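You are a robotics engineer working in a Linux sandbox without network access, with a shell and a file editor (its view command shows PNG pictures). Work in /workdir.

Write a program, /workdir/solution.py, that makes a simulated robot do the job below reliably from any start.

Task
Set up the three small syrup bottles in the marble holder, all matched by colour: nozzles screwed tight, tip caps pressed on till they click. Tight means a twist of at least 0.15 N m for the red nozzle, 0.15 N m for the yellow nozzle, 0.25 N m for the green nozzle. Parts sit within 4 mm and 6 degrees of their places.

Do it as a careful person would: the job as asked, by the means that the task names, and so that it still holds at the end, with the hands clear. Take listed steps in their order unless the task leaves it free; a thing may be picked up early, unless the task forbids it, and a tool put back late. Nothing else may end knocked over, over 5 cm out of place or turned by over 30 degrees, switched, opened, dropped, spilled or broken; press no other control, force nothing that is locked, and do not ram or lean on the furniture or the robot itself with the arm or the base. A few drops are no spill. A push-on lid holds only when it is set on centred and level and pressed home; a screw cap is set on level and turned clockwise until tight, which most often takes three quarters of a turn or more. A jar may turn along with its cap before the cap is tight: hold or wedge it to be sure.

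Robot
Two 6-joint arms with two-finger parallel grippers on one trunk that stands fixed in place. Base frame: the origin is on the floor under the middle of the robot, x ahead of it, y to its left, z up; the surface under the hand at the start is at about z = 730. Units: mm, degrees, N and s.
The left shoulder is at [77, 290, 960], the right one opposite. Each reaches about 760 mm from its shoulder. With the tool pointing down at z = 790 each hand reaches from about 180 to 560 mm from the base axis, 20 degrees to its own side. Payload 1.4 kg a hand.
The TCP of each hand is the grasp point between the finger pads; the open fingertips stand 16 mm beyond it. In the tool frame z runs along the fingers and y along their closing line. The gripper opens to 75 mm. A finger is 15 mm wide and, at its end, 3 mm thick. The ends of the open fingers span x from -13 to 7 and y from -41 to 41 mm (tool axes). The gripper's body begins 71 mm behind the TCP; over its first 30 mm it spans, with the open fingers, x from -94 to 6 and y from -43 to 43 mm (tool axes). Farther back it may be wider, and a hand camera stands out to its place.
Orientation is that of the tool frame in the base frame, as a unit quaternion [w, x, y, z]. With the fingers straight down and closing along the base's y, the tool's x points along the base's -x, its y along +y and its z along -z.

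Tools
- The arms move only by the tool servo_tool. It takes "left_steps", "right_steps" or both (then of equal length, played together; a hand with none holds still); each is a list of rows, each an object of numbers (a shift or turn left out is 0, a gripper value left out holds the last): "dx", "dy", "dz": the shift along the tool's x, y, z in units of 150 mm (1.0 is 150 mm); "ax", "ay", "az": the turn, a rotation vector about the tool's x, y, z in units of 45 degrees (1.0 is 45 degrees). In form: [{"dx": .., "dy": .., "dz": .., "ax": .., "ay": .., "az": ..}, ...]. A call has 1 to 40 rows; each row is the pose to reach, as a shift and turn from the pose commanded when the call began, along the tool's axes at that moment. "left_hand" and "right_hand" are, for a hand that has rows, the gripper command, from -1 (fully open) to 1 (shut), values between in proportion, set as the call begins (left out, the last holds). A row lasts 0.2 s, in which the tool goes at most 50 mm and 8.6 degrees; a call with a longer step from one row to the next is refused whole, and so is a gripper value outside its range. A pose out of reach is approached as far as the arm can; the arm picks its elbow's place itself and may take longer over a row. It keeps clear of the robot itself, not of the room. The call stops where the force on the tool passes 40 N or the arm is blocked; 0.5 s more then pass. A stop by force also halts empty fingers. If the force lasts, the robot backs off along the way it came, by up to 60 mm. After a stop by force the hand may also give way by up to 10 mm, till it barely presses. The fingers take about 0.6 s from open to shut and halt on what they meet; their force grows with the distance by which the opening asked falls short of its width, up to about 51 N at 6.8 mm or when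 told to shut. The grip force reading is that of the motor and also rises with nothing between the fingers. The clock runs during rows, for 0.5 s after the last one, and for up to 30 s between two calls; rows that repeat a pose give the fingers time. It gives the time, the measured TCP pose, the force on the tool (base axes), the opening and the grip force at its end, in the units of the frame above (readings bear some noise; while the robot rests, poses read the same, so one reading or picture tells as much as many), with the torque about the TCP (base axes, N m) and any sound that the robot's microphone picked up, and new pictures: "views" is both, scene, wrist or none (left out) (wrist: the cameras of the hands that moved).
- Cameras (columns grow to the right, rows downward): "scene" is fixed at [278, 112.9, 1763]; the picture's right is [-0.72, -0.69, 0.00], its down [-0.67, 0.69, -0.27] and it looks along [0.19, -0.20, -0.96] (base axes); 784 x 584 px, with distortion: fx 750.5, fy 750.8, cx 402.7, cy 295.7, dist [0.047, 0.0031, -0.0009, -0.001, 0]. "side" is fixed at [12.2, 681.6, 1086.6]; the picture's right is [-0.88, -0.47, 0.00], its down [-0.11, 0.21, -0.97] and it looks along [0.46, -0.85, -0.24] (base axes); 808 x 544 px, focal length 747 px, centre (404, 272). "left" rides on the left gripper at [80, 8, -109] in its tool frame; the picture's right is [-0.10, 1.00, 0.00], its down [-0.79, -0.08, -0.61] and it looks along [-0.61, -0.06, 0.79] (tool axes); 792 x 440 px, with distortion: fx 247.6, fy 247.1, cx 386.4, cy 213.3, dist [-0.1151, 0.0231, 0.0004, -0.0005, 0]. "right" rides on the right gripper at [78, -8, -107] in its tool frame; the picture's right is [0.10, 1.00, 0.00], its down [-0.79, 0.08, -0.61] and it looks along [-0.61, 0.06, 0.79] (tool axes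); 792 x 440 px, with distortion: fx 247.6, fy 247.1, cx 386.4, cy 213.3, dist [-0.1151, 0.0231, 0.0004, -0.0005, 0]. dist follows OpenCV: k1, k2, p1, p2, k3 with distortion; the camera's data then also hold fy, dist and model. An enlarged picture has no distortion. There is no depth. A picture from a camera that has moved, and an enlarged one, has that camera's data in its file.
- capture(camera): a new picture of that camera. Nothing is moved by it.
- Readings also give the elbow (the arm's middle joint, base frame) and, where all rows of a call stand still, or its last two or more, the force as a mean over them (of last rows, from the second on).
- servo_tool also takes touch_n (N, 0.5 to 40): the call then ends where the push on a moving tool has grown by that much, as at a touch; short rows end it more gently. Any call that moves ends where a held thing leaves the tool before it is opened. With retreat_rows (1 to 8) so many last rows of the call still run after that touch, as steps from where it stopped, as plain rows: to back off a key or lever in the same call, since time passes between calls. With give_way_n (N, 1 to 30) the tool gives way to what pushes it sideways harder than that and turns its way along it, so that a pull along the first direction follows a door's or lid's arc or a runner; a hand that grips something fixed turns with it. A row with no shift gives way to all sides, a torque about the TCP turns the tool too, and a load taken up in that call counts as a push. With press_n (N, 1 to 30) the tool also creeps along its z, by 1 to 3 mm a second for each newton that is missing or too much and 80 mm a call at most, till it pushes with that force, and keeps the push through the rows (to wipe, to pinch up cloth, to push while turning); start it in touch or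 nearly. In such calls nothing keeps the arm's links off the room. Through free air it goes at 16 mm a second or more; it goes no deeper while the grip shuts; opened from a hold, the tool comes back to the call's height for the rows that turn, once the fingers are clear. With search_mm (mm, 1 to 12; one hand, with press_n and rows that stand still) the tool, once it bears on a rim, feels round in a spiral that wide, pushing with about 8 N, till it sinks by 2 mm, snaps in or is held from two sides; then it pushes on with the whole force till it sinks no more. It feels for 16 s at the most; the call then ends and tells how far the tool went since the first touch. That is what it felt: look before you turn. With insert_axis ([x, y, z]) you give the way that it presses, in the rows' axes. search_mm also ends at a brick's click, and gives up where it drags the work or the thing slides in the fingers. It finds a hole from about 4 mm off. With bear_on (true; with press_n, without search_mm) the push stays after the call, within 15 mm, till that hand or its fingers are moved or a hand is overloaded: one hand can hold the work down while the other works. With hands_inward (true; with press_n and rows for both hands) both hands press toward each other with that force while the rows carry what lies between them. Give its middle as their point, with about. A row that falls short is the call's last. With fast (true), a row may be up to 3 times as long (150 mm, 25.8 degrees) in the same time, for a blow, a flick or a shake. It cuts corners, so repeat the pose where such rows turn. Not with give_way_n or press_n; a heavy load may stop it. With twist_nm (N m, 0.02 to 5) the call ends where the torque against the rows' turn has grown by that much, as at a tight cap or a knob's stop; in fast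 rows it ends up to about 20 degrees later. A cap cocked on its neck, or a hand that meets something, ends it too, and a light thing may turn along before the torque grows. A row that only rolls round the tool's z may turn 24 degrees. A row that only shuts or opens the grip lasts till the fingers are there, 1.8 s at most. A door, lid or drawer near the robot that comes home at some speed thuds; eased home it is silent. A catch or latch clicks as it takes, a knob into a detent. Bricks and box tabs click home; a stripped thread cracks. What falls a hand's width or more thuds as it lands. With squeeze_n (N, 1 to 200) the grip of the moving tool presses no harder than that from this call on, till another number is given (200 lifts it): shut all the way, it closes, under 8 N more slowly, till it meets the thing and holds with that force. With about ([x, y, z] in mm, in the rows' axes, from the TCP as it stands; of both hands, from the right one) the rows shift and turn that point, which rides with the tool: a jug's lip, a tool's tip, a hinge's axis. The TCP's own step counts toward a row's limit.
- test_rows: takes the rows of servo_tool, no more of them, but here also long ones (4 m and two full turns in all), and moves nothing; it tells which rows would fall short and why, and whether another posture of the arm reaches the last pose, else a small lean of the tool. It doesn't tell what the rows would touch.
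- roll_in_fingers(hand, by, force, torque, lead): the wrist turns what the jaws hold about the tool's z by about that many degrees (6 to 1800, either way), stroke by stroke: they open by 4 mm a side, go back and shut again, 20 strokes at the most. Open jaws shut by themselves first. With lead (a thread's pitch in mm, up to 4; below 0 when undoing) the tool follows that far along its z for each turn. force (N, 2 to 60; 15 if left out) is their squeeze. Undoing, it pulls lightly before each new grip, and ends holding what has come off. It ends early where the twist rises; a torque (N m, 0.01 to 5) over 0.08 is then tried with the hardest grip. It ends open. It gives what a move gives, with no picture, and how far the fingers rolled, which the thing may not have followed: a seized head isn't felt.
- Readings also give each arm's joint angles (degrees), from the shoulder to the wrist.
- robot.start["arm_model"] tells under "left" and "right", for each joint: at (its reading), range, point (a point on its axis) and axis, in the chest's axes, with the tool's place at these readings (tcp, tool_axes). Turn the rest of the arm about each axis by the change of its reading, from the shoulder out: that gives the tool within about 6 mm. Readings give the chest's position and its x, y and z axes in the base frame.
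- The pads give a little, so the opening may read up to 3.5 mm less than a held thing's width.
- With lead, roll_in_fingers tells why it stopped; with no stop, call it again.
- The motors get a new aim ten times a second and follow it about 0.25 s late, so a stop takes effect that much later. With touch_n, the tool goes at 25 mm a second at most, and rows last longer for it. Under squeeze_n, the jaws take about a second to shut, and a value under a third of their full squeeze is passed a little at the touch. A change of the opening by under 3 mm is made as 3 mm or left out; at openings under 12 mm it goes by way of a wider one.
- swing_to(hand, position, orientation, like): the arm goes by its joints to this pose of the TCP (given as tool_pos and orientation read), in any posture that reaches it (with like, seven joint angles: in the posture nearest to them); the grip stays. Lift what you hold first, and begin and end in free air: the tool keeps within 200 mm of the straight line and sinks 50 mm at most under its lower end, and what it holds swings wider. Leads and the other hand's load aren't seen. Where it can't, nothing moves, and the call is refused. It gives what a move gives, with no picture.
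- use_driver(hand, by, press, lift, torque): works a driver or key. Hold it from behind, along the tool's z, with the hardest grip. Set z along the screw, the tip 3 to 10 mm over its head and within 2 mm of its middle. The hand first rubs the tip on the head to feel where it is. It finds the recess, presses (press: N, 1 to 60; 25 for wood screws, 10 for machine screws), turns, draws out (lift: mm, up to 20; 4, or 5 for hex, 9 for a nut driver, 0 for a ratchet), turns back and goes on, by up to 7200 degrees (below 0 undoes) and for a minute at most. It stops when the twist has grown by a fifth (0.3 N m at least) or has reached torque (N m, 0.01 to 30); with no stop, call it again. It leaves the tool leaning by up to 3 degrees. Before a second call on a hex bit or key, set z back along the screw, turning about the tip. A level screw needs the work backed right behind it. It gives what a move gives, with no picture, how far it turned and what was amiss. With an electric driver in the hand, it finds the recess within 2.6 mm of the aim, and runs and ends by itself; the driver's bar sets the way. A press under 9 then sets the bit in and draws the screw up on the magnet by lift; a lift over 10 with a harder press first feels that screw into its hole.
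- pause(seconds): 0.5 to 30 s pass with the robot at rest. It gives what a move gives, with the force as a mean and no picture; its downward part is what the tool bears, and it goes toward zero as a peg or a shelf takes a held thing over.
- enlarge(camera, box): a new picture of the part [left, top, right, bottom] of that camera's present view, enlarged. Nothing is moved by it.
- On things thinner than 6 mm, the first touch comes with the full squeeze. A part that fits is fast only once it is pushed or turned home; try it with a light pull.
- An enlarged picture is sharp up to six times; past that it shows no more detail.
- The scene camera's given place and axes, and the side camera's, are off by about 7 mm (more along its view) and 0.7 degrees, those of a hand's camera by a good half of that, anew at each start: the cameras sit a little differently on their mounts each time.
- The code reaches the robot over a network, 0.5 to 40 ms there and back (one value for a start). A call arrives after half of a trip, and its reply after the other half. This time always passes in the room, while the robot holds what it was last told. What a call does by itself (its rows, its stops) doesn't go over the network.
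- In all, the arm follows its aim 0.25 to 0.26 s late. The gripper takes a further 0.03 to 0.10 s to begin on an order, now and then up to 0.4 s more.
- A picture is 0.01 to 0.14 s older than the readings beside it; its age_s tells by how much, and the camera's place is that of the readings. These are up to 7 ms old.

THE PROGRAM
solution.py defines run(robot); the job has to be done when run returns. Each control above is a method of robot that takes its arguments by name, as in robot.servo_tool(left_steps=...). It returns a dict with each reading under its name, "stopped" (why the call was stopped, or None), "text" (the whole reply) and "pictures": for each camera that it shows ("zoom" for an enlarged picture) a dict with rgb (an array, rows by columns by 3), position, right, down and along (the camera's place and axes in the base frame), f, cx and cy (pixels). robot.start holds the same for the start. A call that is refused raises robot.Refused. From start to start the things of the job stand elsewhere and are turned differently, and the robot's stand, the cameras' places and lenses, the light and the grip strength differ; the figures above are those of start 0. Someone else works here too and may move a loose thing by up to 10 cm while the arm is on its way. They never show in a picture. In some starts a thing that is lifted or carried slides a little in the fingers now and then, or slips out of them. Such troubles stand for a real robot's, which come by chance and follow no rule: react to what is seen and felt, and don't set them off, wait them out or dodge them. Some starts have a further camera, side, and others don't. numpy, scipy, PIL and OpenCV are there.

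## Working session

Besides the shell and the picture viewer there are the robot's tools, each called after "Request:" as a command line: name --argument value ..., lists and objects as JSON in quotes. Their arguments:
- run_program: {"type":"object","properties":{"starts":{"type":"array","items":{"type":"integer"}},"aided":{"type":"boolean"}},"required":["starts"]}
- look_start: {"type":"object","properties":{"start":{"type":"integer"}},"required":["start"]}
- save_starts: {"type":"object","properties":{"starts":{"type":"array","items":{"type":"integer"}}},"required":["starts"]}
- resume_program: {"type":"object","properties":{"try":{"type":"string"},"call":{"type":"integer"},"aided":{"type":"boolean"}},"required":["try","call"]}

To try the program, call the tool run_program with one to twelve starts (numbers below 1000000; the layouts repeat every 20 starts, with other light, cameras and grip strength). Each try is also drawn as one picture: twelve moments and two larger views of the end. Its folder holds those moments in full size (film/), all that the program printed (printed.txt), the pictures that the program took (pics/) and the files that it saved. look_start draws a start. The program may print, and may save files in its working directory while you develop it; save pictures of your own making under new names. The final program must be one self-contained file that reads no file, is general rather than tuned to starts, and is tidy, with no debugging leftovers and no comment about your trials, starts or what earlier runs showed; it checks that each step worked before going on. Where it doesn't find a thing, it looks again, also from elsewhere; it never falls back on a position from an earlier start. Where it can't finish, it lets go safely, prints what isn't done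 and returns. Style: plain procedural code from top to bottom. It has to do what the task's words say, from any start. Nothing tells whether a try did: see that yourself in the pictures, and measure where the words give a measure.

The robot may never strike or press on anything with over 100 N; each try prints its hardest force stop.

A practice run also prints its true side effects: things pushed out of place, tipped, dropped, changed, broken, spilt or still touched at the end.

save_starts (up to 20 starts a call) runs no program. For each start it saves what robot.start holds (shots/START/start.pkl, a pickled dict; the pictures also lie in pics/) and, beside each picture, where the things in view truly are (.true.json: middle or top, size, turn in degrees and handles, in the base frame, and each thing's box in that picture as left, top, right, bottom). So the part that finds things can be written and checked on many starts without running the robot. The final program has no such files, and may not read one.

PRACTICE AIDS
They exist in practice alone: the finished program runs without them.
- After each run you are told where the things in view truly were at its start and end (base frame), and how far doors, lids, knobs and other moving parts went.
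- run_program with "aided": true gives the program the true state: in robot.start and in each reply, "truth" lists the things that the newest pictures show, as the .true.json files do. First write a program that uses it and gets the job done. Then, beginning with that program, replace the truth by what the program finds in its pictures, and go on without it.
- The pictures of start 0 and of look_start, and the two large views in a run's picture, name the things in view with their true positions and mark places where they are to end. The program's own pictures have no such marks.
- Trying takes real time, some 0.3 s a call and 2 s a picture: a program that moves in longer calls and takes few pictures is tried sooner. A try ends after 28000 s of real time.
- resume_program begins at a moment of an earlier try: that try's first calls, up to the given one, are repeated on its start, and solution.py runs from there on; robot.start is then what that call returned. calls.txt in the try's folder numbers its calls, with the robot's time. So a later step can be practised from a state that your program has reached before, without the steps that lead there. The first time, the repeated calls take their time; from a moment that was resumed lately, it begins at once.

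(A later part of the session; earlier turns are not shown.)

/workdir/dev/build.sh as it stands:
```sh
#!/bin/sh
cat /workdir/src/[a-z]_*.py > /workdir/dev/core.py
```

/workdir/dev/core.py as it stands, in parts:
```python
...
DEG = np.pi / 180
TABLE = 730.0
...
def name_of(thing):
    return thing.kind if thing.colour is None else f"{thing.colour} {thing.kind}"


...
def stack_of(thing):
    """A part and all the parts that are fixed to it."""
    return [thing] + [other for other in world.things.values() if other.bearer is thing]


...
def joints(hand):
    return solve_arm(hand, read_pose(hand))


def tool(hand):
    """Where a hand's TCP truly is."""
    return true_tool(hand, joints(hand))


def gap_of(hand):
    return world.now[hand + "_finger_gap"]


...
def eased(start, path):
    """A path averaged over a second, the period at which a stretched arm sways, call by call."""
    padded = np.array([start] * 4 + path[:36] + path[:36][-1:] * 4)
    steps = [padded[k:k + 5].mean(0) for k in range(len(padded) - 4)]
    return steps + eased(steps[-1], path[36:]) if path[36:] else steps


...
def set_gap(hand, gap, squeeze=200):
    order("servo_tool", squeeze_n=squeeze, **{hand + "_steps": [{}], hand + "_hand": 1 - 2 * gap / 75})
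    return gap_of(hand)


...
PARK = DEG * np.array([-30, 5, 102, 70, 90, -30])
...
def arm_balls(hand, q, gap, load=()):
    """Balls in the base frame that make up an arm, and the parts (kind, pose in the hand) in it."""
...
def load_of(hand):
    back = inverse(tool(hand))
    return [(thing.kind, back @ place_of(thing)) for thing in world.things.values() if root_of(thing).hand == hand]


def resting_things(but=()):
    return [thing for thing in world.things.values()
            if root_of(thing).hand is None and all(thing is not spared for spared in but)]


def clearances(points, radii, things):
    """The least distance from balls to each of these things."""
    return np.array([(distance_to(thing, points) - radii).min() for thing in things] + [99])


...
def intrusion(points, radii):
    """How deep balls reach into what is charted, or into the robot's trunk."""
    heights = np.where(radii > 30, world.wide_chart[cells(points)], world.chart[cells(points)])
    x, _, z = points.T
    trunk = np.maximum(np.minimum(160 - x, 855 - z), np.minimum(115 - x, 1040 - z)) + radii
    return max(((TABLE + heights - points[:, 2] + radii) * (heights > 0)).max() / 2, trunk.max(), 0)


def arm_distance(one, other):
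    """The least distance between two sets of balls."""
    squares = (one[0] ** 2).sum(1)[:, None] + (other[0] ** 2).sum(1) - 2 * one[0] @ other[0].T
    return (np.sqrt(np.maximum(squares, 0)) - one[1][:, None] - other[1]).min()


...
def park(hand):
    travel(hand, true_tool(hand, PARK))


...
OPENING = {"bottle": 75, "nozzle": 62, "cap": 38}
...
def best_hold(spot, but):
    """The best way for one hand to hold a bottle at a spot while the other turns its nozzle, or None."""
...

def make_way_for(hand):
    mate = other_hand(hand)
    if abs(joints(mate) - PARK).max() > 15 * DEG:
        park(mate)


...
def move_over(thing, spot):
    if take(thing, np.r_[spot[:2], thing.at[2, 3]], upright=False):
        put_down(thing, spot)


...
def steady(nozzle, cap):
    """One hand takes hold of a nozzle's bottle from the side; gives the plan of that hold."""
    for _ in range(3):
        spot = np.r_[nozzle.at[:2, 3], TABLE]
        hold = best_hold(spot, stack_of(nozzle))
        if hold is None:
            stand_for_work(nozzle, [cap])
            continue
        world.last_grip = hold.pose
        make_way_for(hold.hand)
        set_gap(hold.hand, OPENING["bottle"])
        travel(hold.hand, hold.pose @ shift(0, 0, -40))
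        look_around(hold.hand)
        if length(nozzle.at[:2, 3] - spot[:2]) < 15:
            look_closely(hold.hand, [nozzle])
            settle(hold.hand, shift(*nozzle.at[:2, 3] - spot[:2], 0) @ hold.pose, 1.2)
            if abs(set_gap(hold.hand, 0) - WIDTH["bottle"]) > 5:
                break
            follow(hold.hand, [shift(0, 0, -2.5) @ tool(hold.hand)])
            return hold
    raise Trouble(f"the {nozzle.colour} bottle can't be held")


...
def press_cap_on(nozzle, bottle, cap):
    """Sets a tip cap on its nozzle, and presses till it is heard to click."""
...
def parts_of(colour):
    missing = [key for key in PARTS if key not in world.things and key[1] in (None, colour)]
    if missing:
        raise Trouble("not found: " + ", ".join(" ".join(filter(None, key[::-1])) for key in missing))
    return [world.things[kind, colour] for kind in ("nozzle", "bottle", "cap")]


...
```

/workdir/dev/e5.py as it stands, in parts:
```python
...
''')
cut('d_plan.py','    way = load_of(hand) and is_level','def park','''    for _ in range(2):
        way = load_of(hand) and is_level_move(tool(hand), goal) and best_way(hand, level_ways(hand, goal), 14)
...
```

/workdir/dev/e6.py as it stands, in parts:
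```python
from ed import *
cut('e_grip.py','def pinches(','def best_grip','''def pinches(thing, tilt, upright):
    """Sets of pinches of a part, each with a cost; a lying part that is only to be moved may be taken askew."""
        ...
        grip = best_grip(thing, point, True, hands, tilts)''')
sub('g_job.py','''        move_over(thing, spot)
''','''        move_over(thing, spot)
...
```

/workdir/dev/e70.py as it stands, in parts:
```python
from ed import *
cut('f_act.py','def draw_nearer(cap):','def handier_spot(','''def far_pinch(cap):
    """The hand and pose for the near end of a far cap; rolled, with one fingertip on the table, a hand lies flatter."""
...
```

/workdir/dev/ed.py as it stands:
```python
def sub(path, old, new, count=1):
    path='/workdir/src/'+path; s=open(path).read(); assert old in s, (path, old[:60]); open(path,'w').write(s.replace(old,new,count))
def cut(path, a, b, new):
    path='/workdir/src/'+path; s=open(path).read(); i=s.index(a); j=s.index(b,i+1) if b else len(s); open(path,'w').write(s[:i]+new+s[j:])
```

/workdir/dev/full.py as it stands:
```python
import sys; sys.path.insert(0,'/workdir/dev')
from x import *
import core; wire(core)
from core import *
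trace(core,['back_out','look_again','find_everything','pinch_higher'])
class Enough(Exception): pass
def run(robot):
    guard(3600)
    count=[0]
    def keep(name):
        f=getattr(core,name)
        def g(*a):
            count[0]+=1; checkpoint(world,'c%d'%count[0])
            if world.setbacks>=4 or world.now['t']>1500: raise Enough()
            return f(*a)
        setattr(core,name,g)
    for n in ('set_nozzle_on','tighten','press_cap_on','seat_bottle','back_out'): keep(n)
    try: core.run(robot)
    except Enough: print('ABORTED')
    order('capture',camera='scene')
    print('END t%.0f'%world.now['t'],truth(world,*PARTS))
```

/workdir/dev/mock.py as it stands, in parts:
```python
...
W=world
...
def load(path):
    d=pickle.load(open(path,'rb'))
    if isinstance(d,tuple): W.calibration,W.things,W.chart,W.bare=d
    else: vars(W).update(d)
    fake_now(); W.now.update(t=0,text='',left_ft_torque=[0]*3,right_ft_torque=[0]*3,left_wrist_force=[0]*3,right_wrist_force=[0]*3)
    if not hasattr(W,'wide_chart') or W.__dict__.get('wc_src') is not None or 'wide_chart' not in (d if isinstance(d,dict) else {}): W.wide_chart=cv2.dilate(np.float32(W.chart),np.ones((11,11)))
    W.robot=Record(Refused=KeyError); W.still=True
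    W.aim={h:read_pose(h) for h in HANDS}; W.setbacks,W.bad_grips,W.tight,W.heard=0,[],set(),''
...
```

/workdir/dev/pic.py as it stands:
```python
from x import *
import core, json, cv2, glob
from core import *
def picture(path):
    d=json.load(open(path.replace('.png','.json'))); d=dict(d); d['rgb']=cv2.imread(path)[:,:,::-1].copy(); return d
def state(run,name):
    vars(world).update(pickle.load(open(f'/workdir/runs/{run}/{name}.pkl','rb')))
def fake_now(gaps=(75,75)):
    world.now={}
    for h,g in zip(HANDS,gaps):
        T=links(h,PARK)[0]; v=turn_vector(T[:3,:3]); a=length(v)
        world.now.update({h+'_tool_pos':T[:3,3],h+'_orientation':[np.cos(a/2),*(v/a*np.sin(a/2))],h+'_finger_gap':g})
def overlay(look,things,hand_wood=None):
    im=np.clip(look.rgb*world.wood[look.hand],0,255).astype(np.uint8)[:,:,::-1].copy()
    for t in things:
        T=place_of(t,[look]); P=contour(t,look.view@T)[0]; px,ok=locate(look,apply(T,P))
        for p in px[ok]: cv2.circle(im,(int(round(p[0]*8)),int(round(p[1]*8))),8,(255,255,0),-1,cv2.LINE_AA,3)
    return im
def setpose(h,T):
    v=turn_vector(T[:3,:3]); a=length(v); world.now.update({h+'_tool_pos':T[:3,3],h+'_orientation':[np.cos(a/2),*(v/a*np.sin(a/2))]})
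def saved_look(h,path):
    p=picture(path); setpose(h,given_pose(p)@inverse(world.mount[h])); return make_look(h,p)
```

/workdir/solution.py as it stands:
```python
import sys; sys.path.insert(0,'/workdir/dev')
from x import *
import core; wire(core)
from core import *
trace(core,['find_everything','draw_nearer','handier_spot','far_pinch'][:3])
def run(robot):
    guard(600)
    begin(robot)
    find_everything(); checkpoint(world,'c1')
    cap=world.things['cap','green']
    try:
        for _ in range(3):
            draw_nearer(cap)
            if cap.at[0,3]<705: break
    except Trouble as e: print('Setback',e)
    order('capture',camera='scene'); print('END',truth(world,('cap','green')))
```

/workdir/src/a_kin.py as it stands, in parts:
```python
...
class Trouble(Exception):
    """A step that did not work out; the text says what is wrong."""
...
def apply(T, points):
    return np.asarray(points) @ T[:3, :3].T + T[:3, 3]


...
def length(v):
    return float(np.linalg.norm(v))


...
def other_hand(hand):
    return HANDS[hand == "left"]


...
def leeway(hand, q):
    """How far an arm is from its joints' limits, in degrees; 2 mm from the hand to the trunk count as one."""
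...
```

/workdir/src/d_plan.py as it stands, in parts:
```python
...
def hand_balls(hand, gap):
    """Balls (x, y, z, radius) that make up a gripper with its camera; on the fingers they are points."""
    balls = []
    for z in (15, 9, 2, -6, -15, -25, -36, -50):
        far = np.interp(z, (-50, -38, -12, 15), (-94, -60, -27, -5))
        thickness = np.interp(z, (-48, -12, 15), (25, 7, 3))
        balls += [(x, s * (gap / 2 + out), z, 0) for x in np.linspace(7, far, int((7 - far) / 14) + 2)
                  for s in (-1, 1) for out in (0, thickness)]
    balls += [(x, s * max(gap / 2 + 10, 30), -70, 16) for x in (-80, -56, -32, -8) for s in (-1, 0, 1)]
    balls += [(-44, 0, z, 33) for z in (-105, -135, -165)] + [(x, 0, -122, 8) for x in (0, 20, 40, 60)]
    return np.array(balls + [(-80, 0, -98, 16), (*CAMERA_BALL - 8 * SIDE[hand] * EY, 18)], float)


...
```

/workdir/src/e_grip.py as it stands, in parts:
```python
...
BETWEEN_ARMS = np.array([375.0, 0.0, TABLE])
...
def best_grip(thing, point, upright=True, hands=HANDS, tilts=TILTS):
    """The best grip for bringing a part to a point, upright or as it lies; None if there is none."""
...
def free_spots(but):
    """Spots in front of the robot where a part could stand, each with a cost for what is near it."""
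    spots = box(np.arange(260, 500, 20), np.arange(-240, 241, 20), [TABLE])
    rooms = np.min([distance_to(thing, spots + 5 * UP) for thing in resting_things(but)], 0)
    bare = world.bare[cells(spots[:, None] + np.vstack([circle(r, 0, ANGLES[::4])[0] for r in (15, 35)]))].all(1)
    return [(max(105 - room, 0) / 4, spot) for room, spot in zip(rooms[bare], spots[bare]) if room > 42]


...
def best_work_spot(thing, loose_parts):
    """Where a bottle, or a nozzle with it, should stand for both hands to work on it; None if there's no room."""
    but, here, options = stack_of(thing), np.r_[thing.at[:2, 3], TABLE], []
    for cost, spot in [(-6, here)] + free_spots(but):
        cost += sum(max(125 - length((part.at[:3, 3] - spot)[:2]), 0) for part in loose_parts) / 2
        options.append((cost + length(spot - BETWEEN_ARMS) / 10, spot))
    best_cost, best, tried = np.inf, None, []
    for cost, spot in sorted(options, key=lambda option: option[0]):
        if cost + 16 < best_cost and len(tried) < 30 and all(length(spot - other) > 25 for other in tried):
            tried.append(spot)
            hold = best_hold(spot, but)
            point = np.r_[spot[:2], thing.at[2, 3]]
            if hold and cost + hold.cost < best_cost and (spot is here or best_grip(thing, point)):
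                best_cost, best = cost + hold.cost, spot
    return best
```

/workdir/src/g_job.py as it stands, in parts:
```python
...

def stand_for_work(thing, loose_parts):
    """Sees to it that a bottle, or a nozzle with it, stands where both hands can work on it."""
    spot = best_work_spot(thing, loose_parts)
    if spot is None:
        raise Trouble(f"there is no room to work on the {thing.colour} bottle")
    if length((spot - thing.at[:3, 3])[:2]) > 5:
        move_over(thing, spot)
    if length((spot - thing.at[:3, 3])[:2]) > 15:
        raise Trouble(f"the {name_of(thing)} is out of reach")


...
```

```bash
cd /workdir/dev; cat > e71.py <<'E'
from ed import *
sub('d_plan.py','''    balls += [(x, s * max(gap / 2 + 10, 30), -70, 16) for x in (-80, -56, -32, -8) for s in (-1, 0, 1)]
''','''    across = max(gap / 2 + 10, 30) * np.linspace(-1, 1, 5)
    balls += [(x, y, -70, 16) for x in (-80, -56, -32, -8) for y in across]
''')
E
python3 e71.py; sleep 45; cat m1.txt | cut -c1-250; sh build.sh; (timeout 300 python3 mock.py 0 ../runs/031_start6/c1.pkl > m2.txt 2>&1); cat m1.txt m2.txt | cut -c1-250; sed -i 's/guard(3600)/guard(4100)/; s/>1500/>1750/' full.py; cp full.py ../solution.py
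```

```text
== w3.pkl holder [603.  67.] 91
   red B:l t-0 c7 h10 MOVE bottle->(360,0) N:r t0 c15 h134 hold r arc5 c21 C:r t-10 c16 lee22 N:l t40 c14 h50 | cpu 21 robot 195 
   yellow B:l t-0 c7 h10 MOVE bottle->(360,0) N:l t-0 c14 h134 hold r arc5 c21 C:r t25 c13 h9 MOVE cap->(400,-160) C:r t-5 c15 lee13 N:l t30 c12 h50 | cpu 19 robot 230 
   green B:l t-0 c8 h10 MOVE bottle->(360,0) N:r t0 c14 h134 hold l arc5 c20 DRAW C:r t45 c21 h9 MOVE cap->(420,-200) C:r t-5 c16 lee14 N:l t25 c11 h50 | cpu 26 robot 245 
== w12.pkl holder [557. 155.] -1
== w3.pkl holder [603.  67.] 91
   red B:l t-0 c7 h10 MOVE bottle->(360,0) N:r t0 c15 h134 hold r arc5 c21 C:r t-10 c16 lee22 N:l t40 c14 h50 | cpu 21 robot 195 
   yellow B:l t-0 c7 h10 MOVE bottle->(360,0) N:l t-0 c14 h134 hold r arc5 c21 C:r t25 c13 h9 MOVE cap->(400,-160) C:r t-5 c15 lee13 N:l t30 c12 h50 | cpu 19 robot 230 
   green B:l t-0 c8 h10 MOVE bottle->(360,0) N:r t0 c14 h134 hold l arc5 c20 DRAW C:r t45 c21 h9 MOVE cap->(420,-200) C:r t-5 c16 lee14 N:l t25 c11 h50 | cpu 26 robot 245 
== w12.pkl holder [557. 155.] -1
== ../runs/031_start6/c1.pkl holder [514.   8.] -10
   green  TROUBLE set_nozzle_on there is no room to work on the green bottle
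```

```bash
cd /workdir/dev; cat m1.txt | tail -5 | cut -c1-250; cat > t64.py <<'E'
import mock
from mock import *
import matplotlib
E
python3 -c "import matplotlib" ; cat > t64.py <<'E'
import mock
from mock import *
import sys
ims=[]
for path in sys.argv[1:]:
    load(path)
    im=np.full((560,640,3),255,np.uint8)
    px=lambda p:(int(320-p[1]),int(760-p[0]))
    for t in W.things.values():
        col={'red':(0,0,255),'green':(0,160,0),'yellow':(0,200,220),None:(120,120,120)}[t.colour]
        pts=np.array([px(p) for p in apply(t.at,SOLIDS[t.kind][0])]); cv2.fillConvexPoly(im,cv2.convexHull(pts),col)
        cv2.putText(im,t.kind[0],px(t.at[:3,3]),0,0.5,(0,0,0))
    th=W.things['bottle','green']; t0=time.time()
    things=W.things
    for x in range(280,480,40):
        for y in range(-160,161,40):
            W.things={k:v for k,v in things.items() if k[0]=='holder'} if path.startswith('./') else things
            h=best_hold(np.array([x,y,TABLE]),[th])
            cv2.putText(im,'-' if h is None else '%d'%h.cost,px((x,y+8)),0,0.4,(255,0,0))
    print(time.time()-t0)
    ims.append(im)
cv2.imwrite('v1.png',np.hstack(ims))
E
timeout 280 python3 t64.py ../runs/031_start6/c1.pkl ./../runs/031_start6/c1.pkl
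```

```text
   red B:l t-0 c7 h10 MOVE bottle->(360,0) N:r t0 c15 h134 hold r arc5 c21 C:r t-10 c16 lee22 N:l t40 c14 h50 | cpu 21 robot 195 
   yellow B:l t-0 c7 h10 MOVE bottle->(360,0) N:l t-0 c14 h134 hold r arc5 c21 C:r t25 c13 h9 MOVE cap->(400,-160) C:r t-5 c15 lee13 N:l t30 c12 h50 | cpu 19 robot 230 
   green B:l t-0 c8 h10 MOVE bottle->(360,0) N:r t0 c14 h134 hold l arc5 c20 DRAW C:r t45 c21 h9 MOVE cap->(420,-200) C:r t-5 c16 lee14 N:l t25 c11 h50 | cpu 26 robot 245 
== w12.pkl holder [557. 155.] -1
   green B:l t25 c13 h47 MOVE bottle->(380,20) N:r t20 c13 h9 MOVE nozzle->(420,-200) N:r t0 c12 h133 hold l arc6 c13 C:r t0 c12 h156 lee17 N:l t35 c13 h49 | cpu 24 robot 245 
8.980815172195435
15.438827991485596Traceback (most recent call last):
  File "<string>", line 1, in <module>
    import matplotlib
ModuleNotFoundError: No module named 'matplotlib'
```

View /workdir/dev/v1.png

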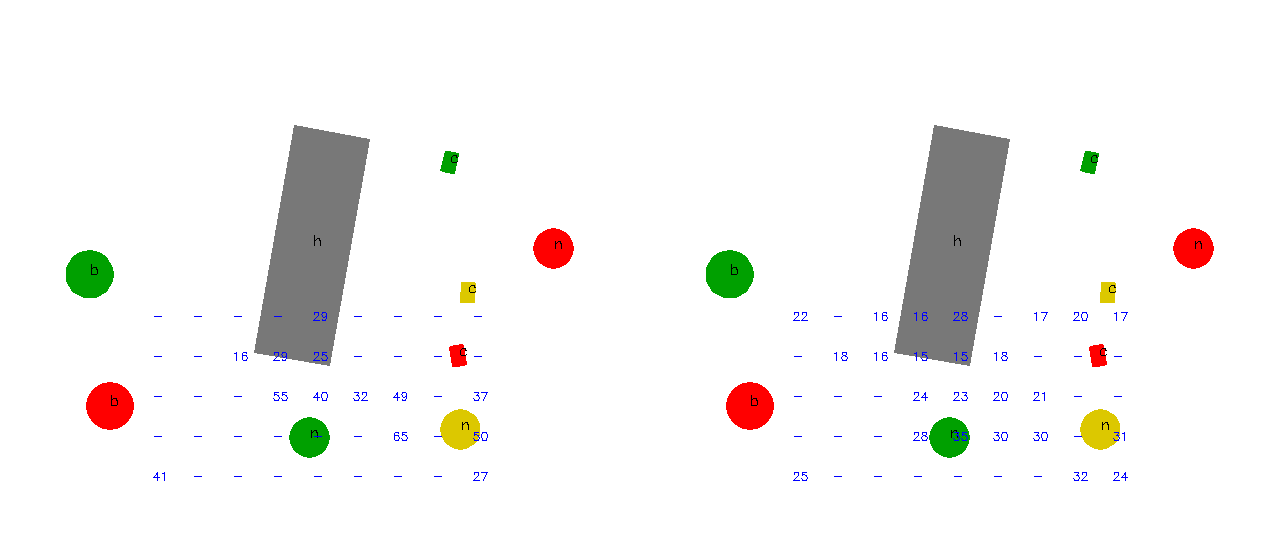

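```bash
cd /workdir/dev; cat > e72.py <<'E'
from ed import *
sub('e_grip.py','''    but, here, options = stack_of(thing), np.r_[thing.at[:2, 3], TABLE], []
    for cost, spot in [(-6, here)] + free_spots(but):
''','''    here, options = np.r_[thing.at[:2, 3], TABLE], []
    but = stack_of(thing) + [part for part in loose_parts if part.kind == "nozzle"]
    for cost, spot in [(-6, here)] + free_spots(stack_of(thing)):
''')
sub('g_job.py','''def stand_for_work(thing, loose_parts):
    """Sees to it that a bottle, or a nozzle with it, stands where both hands can work on it."""
    spot = best_work_spot(thing, loose_parts)
    if spot is None:
        raise Trouble(f"there is no room to work on the {thing.colour} bottle")
''','''def make_room(thing):
    """Moves a loose part from the middle between the arms off to a side."""
    parts = [part for part in resting_things([thing]) if part.bearer is None and part.kind != "holder"]
    for part in sorted(parts, key=lambda part: length((part.at[:3, 3] - BETWEEN_ARMS)[:2]))[:3]:
        options = [(cost + length(spot - part.at[:3, 3]) / 12, spot) for cost, spot in free_spots([part])
                   if abs(spot[1]) > max(190, abs(part.at[1, 3]) + 50)]
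        for _, spot in sorted(options, key=lambda option: option[0])[:15:3]:
            if best_grip(part, np.r_[spot[:2], part.at[2, 3]], upright=False):
                return move_over(part, spot)
    raise Trouble(f"there is no room to work on the {thing.colour} bottle")


def stand_for_work(thing, loose_parts):
    """Sees to it that a bottle, or a nozzle with it, stands where both hands can work on it."""
    for _ in range(5):
        spot = best_work_spot(thing, loose_parts)
        if spot is not None:
            break
        make_room(thing)
    else:
        raise Trouble(f"there is no room to work on the {thing.colour} bottle")
''')
E
python3 e72.py; sh build.sh; cat m1.txt | tail -6 | cut -c1-250;  (timeout 300 python3 mock.py 0 ../runs/031_start6/c1.pkl > m2.txt 2>&1); cat m2.txt | cut -c1-250; cat m1.txt | tail -6 | cut -c1-250; ls w*.pkl ../runs/0{26,29,31}_*/c1.pkl
```

```text
   green B:l t-0 c8 h10 MOVE bottle->(360,0) N:r t0 c14 h134 hold l arc5 c20 DRAW C:r t45 c21 h9 MOVE cap->(420,-200) C:r t-5 c16 lee14 N:l t25 c11 h50 | cpu 26 robot 245 
== w12.pkl holder [557. 155.] -1
   green B:l t25 c13 h47 MOVE bottle->(380,20) N:r t20 c13 h9 MOVE nozzle->(420,-200) N:r t0 c12 h133 hold l arc6 c13 C:r t0 c12 h156 lee17 N:l t35 c13 h49 | cpu 24 robot 245 
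   yellow B:l t5 c9 h47 MOVE bottle->(300,-100) N:r t-0 c15 h133 hold r arc5 c25 C:r t30 c16 h8 MOVE cap->(340,60) C:l t-5 c15 lee17 N:l t20 c11 h49 | cpu 45 robot 243 
   red B:l t0 c6 h10 MOVE bottle->(300,120) N:r t0 c8 h10 MOVE nozzle->(300,0) N:l t0 c12 h134 hold l arc5 c21 C:r t35 c13 lee18 N:l t5 c6 h50 | cpu 19 robot 225 
== w13.pkl holder [633. -67.] 92
== ../runs/031_start6/c1.pkl holder [514.   8.] -10
   green N:r t0 c7 h10 MOVE nozzle->(380,-240) B:l t-0 c7 h10 MOVE bottle->(360,-60) N:r t0 c11 h134 hold r arc5 c21 NOWAY20 TROUBLE press_cap_on no free way for the right hand
   green B:l t25 c13 h47 MOVE bottle->(380,20) N:r t20 c13 h9 MOVE nozzle->(420,-200) N:r t0 c12 h133 hold l arc6 c13 C:r t0 c12 h156 lee17 N:l t35 c13 h49 | cpu 24 robot 245 
   yellow B:l t5 c9 h47 MOVE bottle->(300,-100) N:r t-0 c15 h133 hold r arc5 c25 C:r t30 c16 h8 MOVE cap->(340,60) C:l t-5 c15 lee17 N:l t20 c11 h49 | cpu 45 robot 243 
   red B:l t0 c6 h10 MOVE bottle->(300,120) N:r t0 c8 h10 MOVE nozzle->(300,0) N:l t0 c12 h134 hold l arc5 c21 C:r t35 c13 lee18 N:l t5 c6 h50 | cpu 19 robot 225 
== w13.pkl holder [633. -67.] 92
   red B:l t0 c6 h11 MOVE bottle->(380,-20) N:r t0 c12 h135 hold r arc6 c14 C:r t-5 c15 lee14 N:r t35 c13 h50 | cpu 18 robot 186 
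   yellow B:l t0 c8 h10 MOVE bottle->(380,-20) N:r t0 c13 h134 hold r arc6 c14 C:r t35 c13 lee18 N:r t40 c14 h50 | cpu 21 robot 200 
../runs/026_start0/c1.pkl
../runs/026_start1/c1.pkl
../runs/026_start4/c1.pkl
../runs/026_start8/c1.pkl
../runs/029_start10/c1.pkl
../runs/029_start11/c1.pkl
../runs/029_start14/c1.pkl
../runs/029_start9/c1.pkl
../runs/031_start2/c1.pkl
../runs/031_start5/c1.pkl
../runs/031_start6/c1.pkl
../runs/031_start7/c1.pkl
w0.pkl
w1.pkl
w12.pkl
w13.pkl
w17.pkl
w18.pkl
w2.pkl
w3.pkl
w4.pkl
w5.pkl
w6.pkl
w7.pkl
```

```bash
cd /workdir/dev; cat > t63.py <<'E'
import mock
from mock import *
load('../runs/031_start6/c1.pkl')
W.colour='green'
for step in (core.set_nozzle_on,core.tighten): W.step=step.__name__; step(*parts_of('green'))
print(log)
pickle.dump({k:v for k,v in vars(W).items() if k!='robot'},open('s6.pkl','wb'))
E
timeout 200 python3 t63.py; cat > t65.py <<'E'
import mock
from mock import *
vars(W).update(pickle.load(open('s6.pkl','rb'))); W.robot=Record(Refused=KeyError)
np.set_printoptions(precision=1,suppress=True,linewidth=200)
for h in HANDS: print(h,tool(h)[:3,3],joints(h)/DEG,leeway(h,joints(h)),gap_of(h))
pw=core.best_way
def bw(hand,ways,room):
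    ways=list(ways); r=pw(hand,ways,room)
    if r: return r
    gap,load,things,mate=gap_of(hand),load_of(hand),resting_things(),other_hand(hand)
    mb=arm_balls(mate,joints(mate),gap_of(mate)); print([name_of(t) for t in things],'goal',ways[0][1][-1]/DEG,gap)
    def lacks(q):
        points,radii=arm_balls(hand,q,gap,load)
        return np.maximum([*(room-clearances(points,radii,things)),intrusion(points,radii),room+12-arm_distance((points,radii),mb),10*(1-leeway(hand,q)),5*(TABLE+3-(points[:,2]-radii).min())],0)
    print('start',lacks(joints(hand)),'end',lacks(ways[0][1][-1]))
    for c,p in ways[:6]+ways[-8:]:
        a=np.array([lacks(q) for q in eased(joints(hand),p)]); print('%.0f'%c,a.max(0),a.argmax(0)[a.max(0)>0],len(a))
core.best_way=bw
try: core.press_cap_on(*parts_of('green'))
except Trouble as e: print(e)
E
timeout 200 python3 t65.py
```

```text
['N:r t0 c7', 'h10', 'MOVE nozzle->(380,-240)', 'B:l t-0 c7', 'h10', 'MOVE bottle->(360,-60)', 'N:r t0 c11', 'h134', 'hold r arc5 c21']
left [288.8 447.6 962.8] [-30.   5. 102.  70.  90. -30.] 17.264352777397182 54.0
right [337.9 -42.8 816.5] [ 66.9  62.4  86.4  66.7 152.8 -54.1] 5.3318288801518285 75.0
['holder', 'red nozzle', 'yellow nozzle', 'green nozzle', 'red bottle', 'yellow bottle', 'green bottle', 'red cap', 'yellow cap', 'green cap'] goal [ 19.9  62.9  52.7  47.3 101.7  31.8] 38.0
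start [ 0.   0.   0.   1.5  0.   0.  21.4  0.   0.   0.   0.   0.   0.   0.   0. ] end [0. 0. 0. 0. 0. 0. 0. 0. 0. 0. 0. 0. 0. 0. 0.]
35 [ 0.   0.   0.  19.7  0.   0.  21.5  0.   0.   0.   0.   0.   0.   0.   0. ] [16  1] 50
38 [ 0.   0.   0.  17.9  0.   0.  21.5  0.   0.   0.   0.   0.   0.   0.   0. ] [3 1] 56
14 [ 0.   0.   0.  17.9  0.   0.  21.5  0.   0.   0.   0.   0.   0.   0.   0. ] [3 1] 62
59 [ 0.   0.   0.  17.9  0.   0.  21.5  0.   0.   0.   0.   0.   0.   0.   0. ] [3 1] 51
41 [ 0.   0.   0.  17.9  0.   0.  21.5  0.   0.   0.   0.   0.   0.   0.   0. ] [3 1] 77
70 [ 0.   0.   0.  17.9  0.   0.  21.5  0.   0.   0.   0.   0.   0.   0.   0. ] [3 1] 69
26 [ 0.   0.   0.  21.2  0.   0.  22.7  0.   0.   0.   0.   0.   0.   0.   0. ] [3 1] 69
38 [ 0.   0.   0.  22.5  0.8  0.  24.   0.   0.   0.   0.   0.   0.   0.   0. ] [ 3 16  1] 86
126 [37.   0.   0.  17.6  3.1  0.  41.6  0.   0.9  0.   0.   2.3  0.   0.   0. ] [20 10 10  8 22  1] 50
27 [ 0.   0.   0.  22.3  0.   0.  22.9  0.   0.   0.   0.   9.3  0.   0.   0. ] [3 1 5] 59
16 [ 0.   0.   0.  24.6  0.   0.  23.5  0.   0.   0.   0.   0.   0.   0.   0. ] [4 1] 68
75 [ 0.   0.   0.  26.4  0.   0.  23.2  0.   0.   0.   0.   0.9  0.   0.   0. ] [18 17  5] 53
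14 [ 0.   0.   0.  18.5  0.   0.  21.7  0.   0.   0.   0.   0.   0.   0.   0. ] [4 1] 60
48 [ 0.   0.   0.  26.5  0.   0.  28.1  0.   0.   0.   0.   9.4  0.   0.   0. ] [3 3 5] 75
no free way for the right hand
```

```bash
cd /workdir/dev; cat > e73.py <<'E'
from ed import *
sub('f_act.py','''def make_way_for(hand):
    mate = other_hand(hand)
    if abs(joints(mate) - PARK).max() > 15 * DEG:
        park(mate)
''','''def make_ready(hand, gap):
    """Takes the other hand out of the way, and sets the fingers where they come near nothing."""
    mate = other_hand(hand)
    if abs(joints(mate) - PARK).max() > 15 * DEG:
        park(mate)
    if abs(gap - gap_of(hand)) > 3:
        if clearances(*arm_balls(hand, joints(hand), gap), resting_things()).min() < 8:
            park(hand)
        set_gap(hand, gap)
''')
sub('f_act.py','''        make_way_for(hand)
        set_gap(hand, OPENING[thing.kind])
''','''        make_ready(hand, OPENING[thing.kind])
''')
sub('f_act.py','''    make_way_for(hand)
    set_gap(hand, 26)
    travel''','''    make_ready(hand, 26)
    travel''')
sub('g_job.py','''        make_way_for(hold.hand)
        set_gap(hold.hand, OPENING["bottle"])
        travel''','''        make_ready(hold.hand, OPENING["bottle"])
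        travel''')
E
python3 e73.py; sh build.sh; grep -n make_way_for core.py; (timeout 400 python3 mock.py 0 ../runs/029_start10/c1.pkl ../runs/029_start14/c1.pkl > m1.txt 2>&1 &); (timeout 300 python3 mock.py 0 ../runs/031_start6/c1.pkl > m2.txt 2>&1); cat m2.txt m1.txt | cut -c1-250
```

```text
== ../runs/031_start6/c1.pkl holder [514.   8.] -10
   green N:r t0 c7 h10 MOVE nozzle->(380,-240) B:l t-0 c7 h10 MOVE bottle->(360,-60) N:r t0 c11 h134 hold r arc5 c21 C:r t25 c14 h9 MOVE cap->(420,-220) C:r t-10 c17 lee13 N:r t40 c13 h50 | cpu 36 robot 250 
   yellow B:l t-0 c7 h10 MOVE bottle->(340,0) N:r t0 c11 h134 hold r arc6 c30 C:r t-5 c23 lee9 N:l t20 c11 h50 | cpu 30 robot 202 
   red B:l t-0 c5 h10 MOVE bottle->(360,60) N:r t0 c8 h10 MOVE nozzle->(300,-60) N:l t-0 c13 h134 hold l arc5 c21 C:r t-5 c16 lee15 N:l t-0 c8 h50 | cpu 30 robot 240 
== ../runs/029_start10/c1.pkl holder [479.  54.] -9
   green B:l t-0 c7 h10 MOVE bottle->(280,-20) N:r t0 c13 h134 hold r arc5 c28 C:r t30 c14 lee15 N:r t40 c13 h50 | cpu 32 robot 193 
   yellow B:l t-0 c5 h10 MOVE bottle->(320,-40) N:r t0 c12 h133 hold r arc5 c27 C:r t5 c9 h9 MOVE cap->(400,-120) C:r t-10 c18 lee11 N:l t10 c9 h50 | cpu 30 robot 215 
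   red B:l t-5 c6 h10 MOVE bottle->(420,-80) N:r t0 c11 h133 hold l arc6 c17 C:r t30 c11 lee13 N:r t20 c10 h49 | cpu 20 robot 202 
== ../runs/029_start14/c1.pkl holder [502. 108.] -83
```

```bash
cd /workdir/dev; cp full.py ../solution.py; cp core.py core_034.py; (sleep 200; nice -n 19 timeout 2400 python3 mock.py 0 ../runs/026_start0/c1.pkl ../runs/026_start1/c1.pkl ../runs/026_start4/c1.pkl ../runs/026_start8/c1.pkl ../runs/029_start11/c1.pkl ../runs/029_start9/c1.pkl ../runs/031_start2/c1.pkl ../runs/031_start5/c1.pkl ../runs/031_start7/c1.pkl w17.pkl w18.pkl > m3.txt 2>&1 ) > /dev/null 2>&1 &
```

```text
(no output)
```

Request:
run_program --starts '[3,12,13,15]' --aided true

```text
start 3: the program ran to its end; ended at 1249 s after 842 calls; force stops 0; side effects: none; picture: runs/034_start3/film.png
truly, at the start (base frame, mm): syrup holder middle [601.0, 67.0, 748.0], turned 91.0 degrees; small hibiscus syrup bottle middle [442.0, 158.0, 790.0], turned 87.0 degrees; small tea syrup bottle middle [488.0, 271.0, 790.0], turned -112.0 degrees; small mint syrup bottle middle [513.0, 167.0, 790.0], turned -4.0 degrees; red nozzle middle [501.0, -168.0, 749.0], turned 46.0 degrees; red tip cap middle [392.0, -172.0, 737.0], turned -161.0 degrees; yellow nozzle middle [493.0, 25.0, 749.0], turned -167.0 degrees; yellow tip cap middle [533.0, -81.0, 737.0], turned 39.0 degrees; green nozzle middle [474.0, -60.0, 749.0], turned -15.0 degrees; green tip cap middle [732.0, -109.0, 737.0], turned -2.0 degrees; little teapot middle [417.0, -530.0, 771.0], turned 0.0 degrees; infuser basket middle [374.0, -435.0, 757.0], turned -90.0 degrees; little teapot lid middle [477.0, -435.0, 746.0], turned -90.0 degrees; little cup middle [427.0, -355.0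, 755.0], turned -90.0 degrees; timer pillar middle [434.0, 505.0, 787.0], turned -90.0 degrees; timer pillar middle [434.0, 435.0, 787.0], turned -90.0 degrees
truly, at the end (base frame, mm): syrup holder middle [601.0, 67.0, 748.0], turned 91.0 degrees; small hibiscus syrup bottle middle [603.0, -6.0, 798.0], turned 21.0 degrees; small tea syrup bottle middle [602.0, 68.0, 798.0], turned 166.0 degrees; small mint syrup bottle middle [600.0, 142.0, 798.0], turned -101.0 degrees; red nozzle middle [603.0, -6.0, 865.0], turned -95.0 degrees; red tip cap middle [603.0, -6.0, 882.0], turned -77.0 degrees; yellow nozzle middle [602.0, 68.0, 865.0], turned 116.0 degrees; yellow tip cap middle [602.0, 68.0, 882.0], turned -106.0 degrees; green nozzle middle [600.0, 142.0, 865.0], turned 133.0 degrees; green tip cap middle [600.0, 142.0, 882.0], turned -126.0 degrees; timer pillar middle [434.0, 435.0, 787.0], turned -90.0 degrees; infuser basket middle [374.0, -435.0, 757.0], turned -90.0 degrees; thumb nut middle [362.0, 445.0, 738.0], turned -90.0 degrees; timer pillar middle [434.0, 505.0, 787.0], turned -90.0 degrees; thumb nut middle [362.0, 520.0, 738.0], turned -90.0 degrees; little teapot middle [417.0, -530.0, 771.0], turned 0.0 degrees

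start 12: the program ran to its end; ended at 1249 s after 813 calls; force stops 0; side effects: none; picture: runs/034_start12/film.png
truly, at the start (base frame, mm): syrup holder middle [550.0, 157.0, 748.0], turned -1.0 degrees; small hibiscus syrup bottle middle [389.0, 276.0, 790.0], turned 114.0 degrees; small tea syrup bottle middle [521.0, 423.0, 790.0], turned -107.0 degrees; small mint syrup bottle middle [609.0, 315.0, 790.0], turned 168.0 degrees; red nozzle middle [486.0, -100.0, 749.0], turned -174.0 degrees; red tip cap middle [391.0, -36.0, 737.0], turned -36.0 degrees; yellow nozzle middle [470.0, 44.0, 749.0], turned -45.0 degrees; yellow tip cap middle [625.0, -74.0, 737.0], turned -167.0 degrees; green nozzle middle [545.0, -12.0, 749.0], turned -174.0 degrees; green tip cap middle [548.0, -87.0, 740.0], turned -80.0 degrees; infuser basket middle [324.0, -435.0, 757.0], turned -90.0 degrees; little cup middle [377.0, -355.0, 755.0], turned -90.0 degrees; little teapot middle [367.0, -530.0, 771.0], turned 0.0 degrees; little teapot lid middle [427.0, -435.0, 746.0], turned -90.0 degrees; timer pillar middle [384.0, 435.0, 787.0], turned -90.0 degrees; thumb nut middle [312.0, 445.0, 738.0], turned -90.0 degrees
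truly, at the end (base frame, mm): syrup holder middle [550.0, 157.0, 748.0], turned -1.0 degrees; small hibiscus syrup bottle middle [477.0, 158.0, 798.0], turned 88.0 degrees; small tea syrup bottle middle [552.0, 158.0, 798.0], turned -165.0 degrees; small mint syrup bottle middle [626.0, 156.0, 798.0], turned 54.0 degrees; red nozzle middle [477.0, 158.0, 865.0], turned 61.0 degrees; red tip cap middle [477.0, 158.0, 882.0], turned -83.0 degrees; yellow nozzle middle [552.0, 158.0, 865.0], turned 115.0 degrees; yellow tip cap middle [552.0, 158.0, 882.0], turned -56.0 degrees; green nozzle middle [626.0, 156.0, 865.0], turned 47.0 degrees; green tip cap middle [626.0, 156.0, 882.0], turned -57.0 degrees; timer pillar middle [384.0, 435.0, 787.0], turned -90.0 degrees; timer pillar middle [384.0, 505.0, 787.0], turned -90.0 degrees; infuser basket middle [324.0, -435.0, 757.0], turned -90.0 degrees; thumb nut middle [312.0, 445.0, 738.0], turned -90.0 degrees; little teapot middle [367.0, -530.0, 771.0], turned 0.0 degrees; thumb nut middle [312.0, 520.0, 738.0], turned -90.0 degrees

start 13: the program ran to its end; ended at 1298 s after 882 calls; force stops 0; side effects: none; picture: runs/034_start13/film.png
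truly, at the start (base frame, mm): syrup holder middle [629.0, -62.0, 748.0], turned -88.0 degrees; small hibiscus syrup bottle middle [383.0, 143.0, 790.0], turned 46.0 degrees; small tea syrup bottle middle [510.0, 235.0, 790.0], turned -171.0 degrees; small mint syrup bottle middle [489.0, -1.0, 790.0], turned -61.0 degrees; red nozzle middle [363.0, -341.0, 749.0], turned -146.0 degrees; red tip cap middle [361.0, -181.0, 737.0], turned -87.0 degrees; yellow nozzle middle [486.0, -274.0, 749.0], turned -82.0 degrees; yellow tip cap middle [460.0, -146.0, 737.0], turned 158.0 degrees; green nozzle middle [523.0, -77.0, 749.0], turned 147.0 degrees; green tip cap middle [646.0, -217.0, 737.0], turned 104.0 degrees; little cup middle [427.0, -455.0, 755.0], turned -90.0 degrees; timer pillar middle [434.0, 335.0, 787.0], turned -90.0 degrees; thumb nut middle [362.0, 345.0, 738.0], turned -90.0 degrees; infuser basket middle [374.0, -535.0, 757.0], turned -90.0 degrees; peg board middle [434.0, 370.0, 747.0], turned -90.0 degrees; timer pillar middle [434.0, 405.0, 787.0], turned -90.0 degrees
truly, at the end (base frame, mm): syrup holder middle [629.0, -62.0, 748.0], turned -88.0 degrees; small hibiscus syrup bottle middle [627.0, 12.0, 798.0], turned -25.0 degrees; small tea syrup bottle middle [629.0, -61.0, 798.0], turned 144.0 degrees; small mint syrup bottle middle [631.0, -136.0, 798.0], turned 137.0 degrees; red nozzle middle [627.0, 12.0, 865.0], turned 40.0 degrees; red tip cap middle [627.0, 12.0, 882.0], turned -74.0 degrees; yellow nozzle middle [629.0, -61.0, 865.0], turned -162.0 degrees; yellow tip cap middle [629.0, -61.0, 882.0], turned -68.0 degrees; green nozzle middle [631.0, -136.0, 865.0], turned -162.0 degrees; green tip cap middle [631.0,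 -136.0, 882.0], turned -82.0 degrees; timer pillar middle [434.0, 405.0, 787.0], turned -90.0 degrees; thumb nut middle [362.0, 420.0, 738.0], turned -90.0 degrees; infuser basket middle [374.0, -535.0, 757.0], turned -90.0 degrees; thumb nut middle [362.0, 345.0, 738.0], turned -90.0 degrees; timer pillar middle [434.0, 335.0, 787.0], turned -90.0 degrees; little cup middle [427.0, -455.0, 755.0], turned -90.0 degrees

start 15: the program ran to its end; ended at 1670 s after 1148 calls; force stops 0; side effects: none; picture: runs/034_start15/film.png
truly, at the start (base frame, mm): syrup holder middle [545.0, 74.0, 748.0], turned -20.0 degrees; small hibiscus syrup bottle middle [367.0, 155.0, 790.0], turned -35.0 degrees; small tea syrup bottle middle [557.0, 370.0, 790.0], turned -121.0 degrees; small mint syrup bottle middle [459.0, 267.0, 790.0], turned -92.0 degrees; red nozzle middle [372.0, -193.0, 749.0], turned 45.0 degrees; red tip cap middle [387.0, -55.0, 737.0], turned -13.0 degrees; yellow nozzle middle [318.0, 59.0, 749.0], turned -60.0 degrees; yellow tip cap middle [451.0, -135.0, 737.0], turned -62.0 degrees; green nozzle middle [449.0, -56.0, 749.0], turned 171.0 degrees; green tip cap middle [637.0, -43.0, 737.0], turned -56.0 degrees; timer pillar middle [384.0, 435.0, 787.0], turned -90.0 degrees; little cup middle [377.0, -355.0, 755.0], turned -90.0 degrees; thumb nut middle [312.0, 445.0, 738.0], turned -90.0 degrees; peg board middle [384.0, 470.0, 747.0], turned -90.0 degrees; timer pillar middle [384.0, 505.0, 787.0], turned -90.0 degrees; infuser basket middle [324.0, -435.0, 757.0], turned -90.0 degrees
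truly, at the end (base frame, mm): syrup holder middle [545.0, 74.0, 748.0], turned -20.0 degrees; small hibiscus syrup bottle middle [475.0, 99.0, 798.0], turned -74.0 degrees; small tea syrup bottle middle [544.0, 75.0, 798.0], turned -153.0 degrees; small mint syrup bottle middle [614.0, 48.0, 798.0], turned -79.0 degrees; red nozzle middle [475.0, 99.0, 865.0], turned -154.0 degrees; red tip cap middle [475.0, 99.0, 882.0], turned -158.0 degrees; yellow nozzle middle [544.0, 75.0, 865.0], turned 174.0 degrees; yellow tip cap middle [544.0, 75.0, 882.0], turned 151.0 degrees; green nozzle middle [614.0, 48.0, 865.0], turned 161.0 degrees; green tip cap middle [614.0, 48.0, 882.0], turned -12.0 degrees; timer pillar middle [384.0, 435.0, 787.0], turned -90.0 degrees; timer pillar middle [384.0, 505.0, 787.0], turned -90.0 degrees; infuser basket middle [324.0, -435.0, 757.0], turned -90.0 degrees; thumb nut middle [312.0, 445.0, 738.0], turned -90.0 degrees; little teapot middle [367.0, -530.0, 771.0], turned 0.0 degrees; peg board middle [384.0, 470.0, 747.0], turned -90.0 degrees
```

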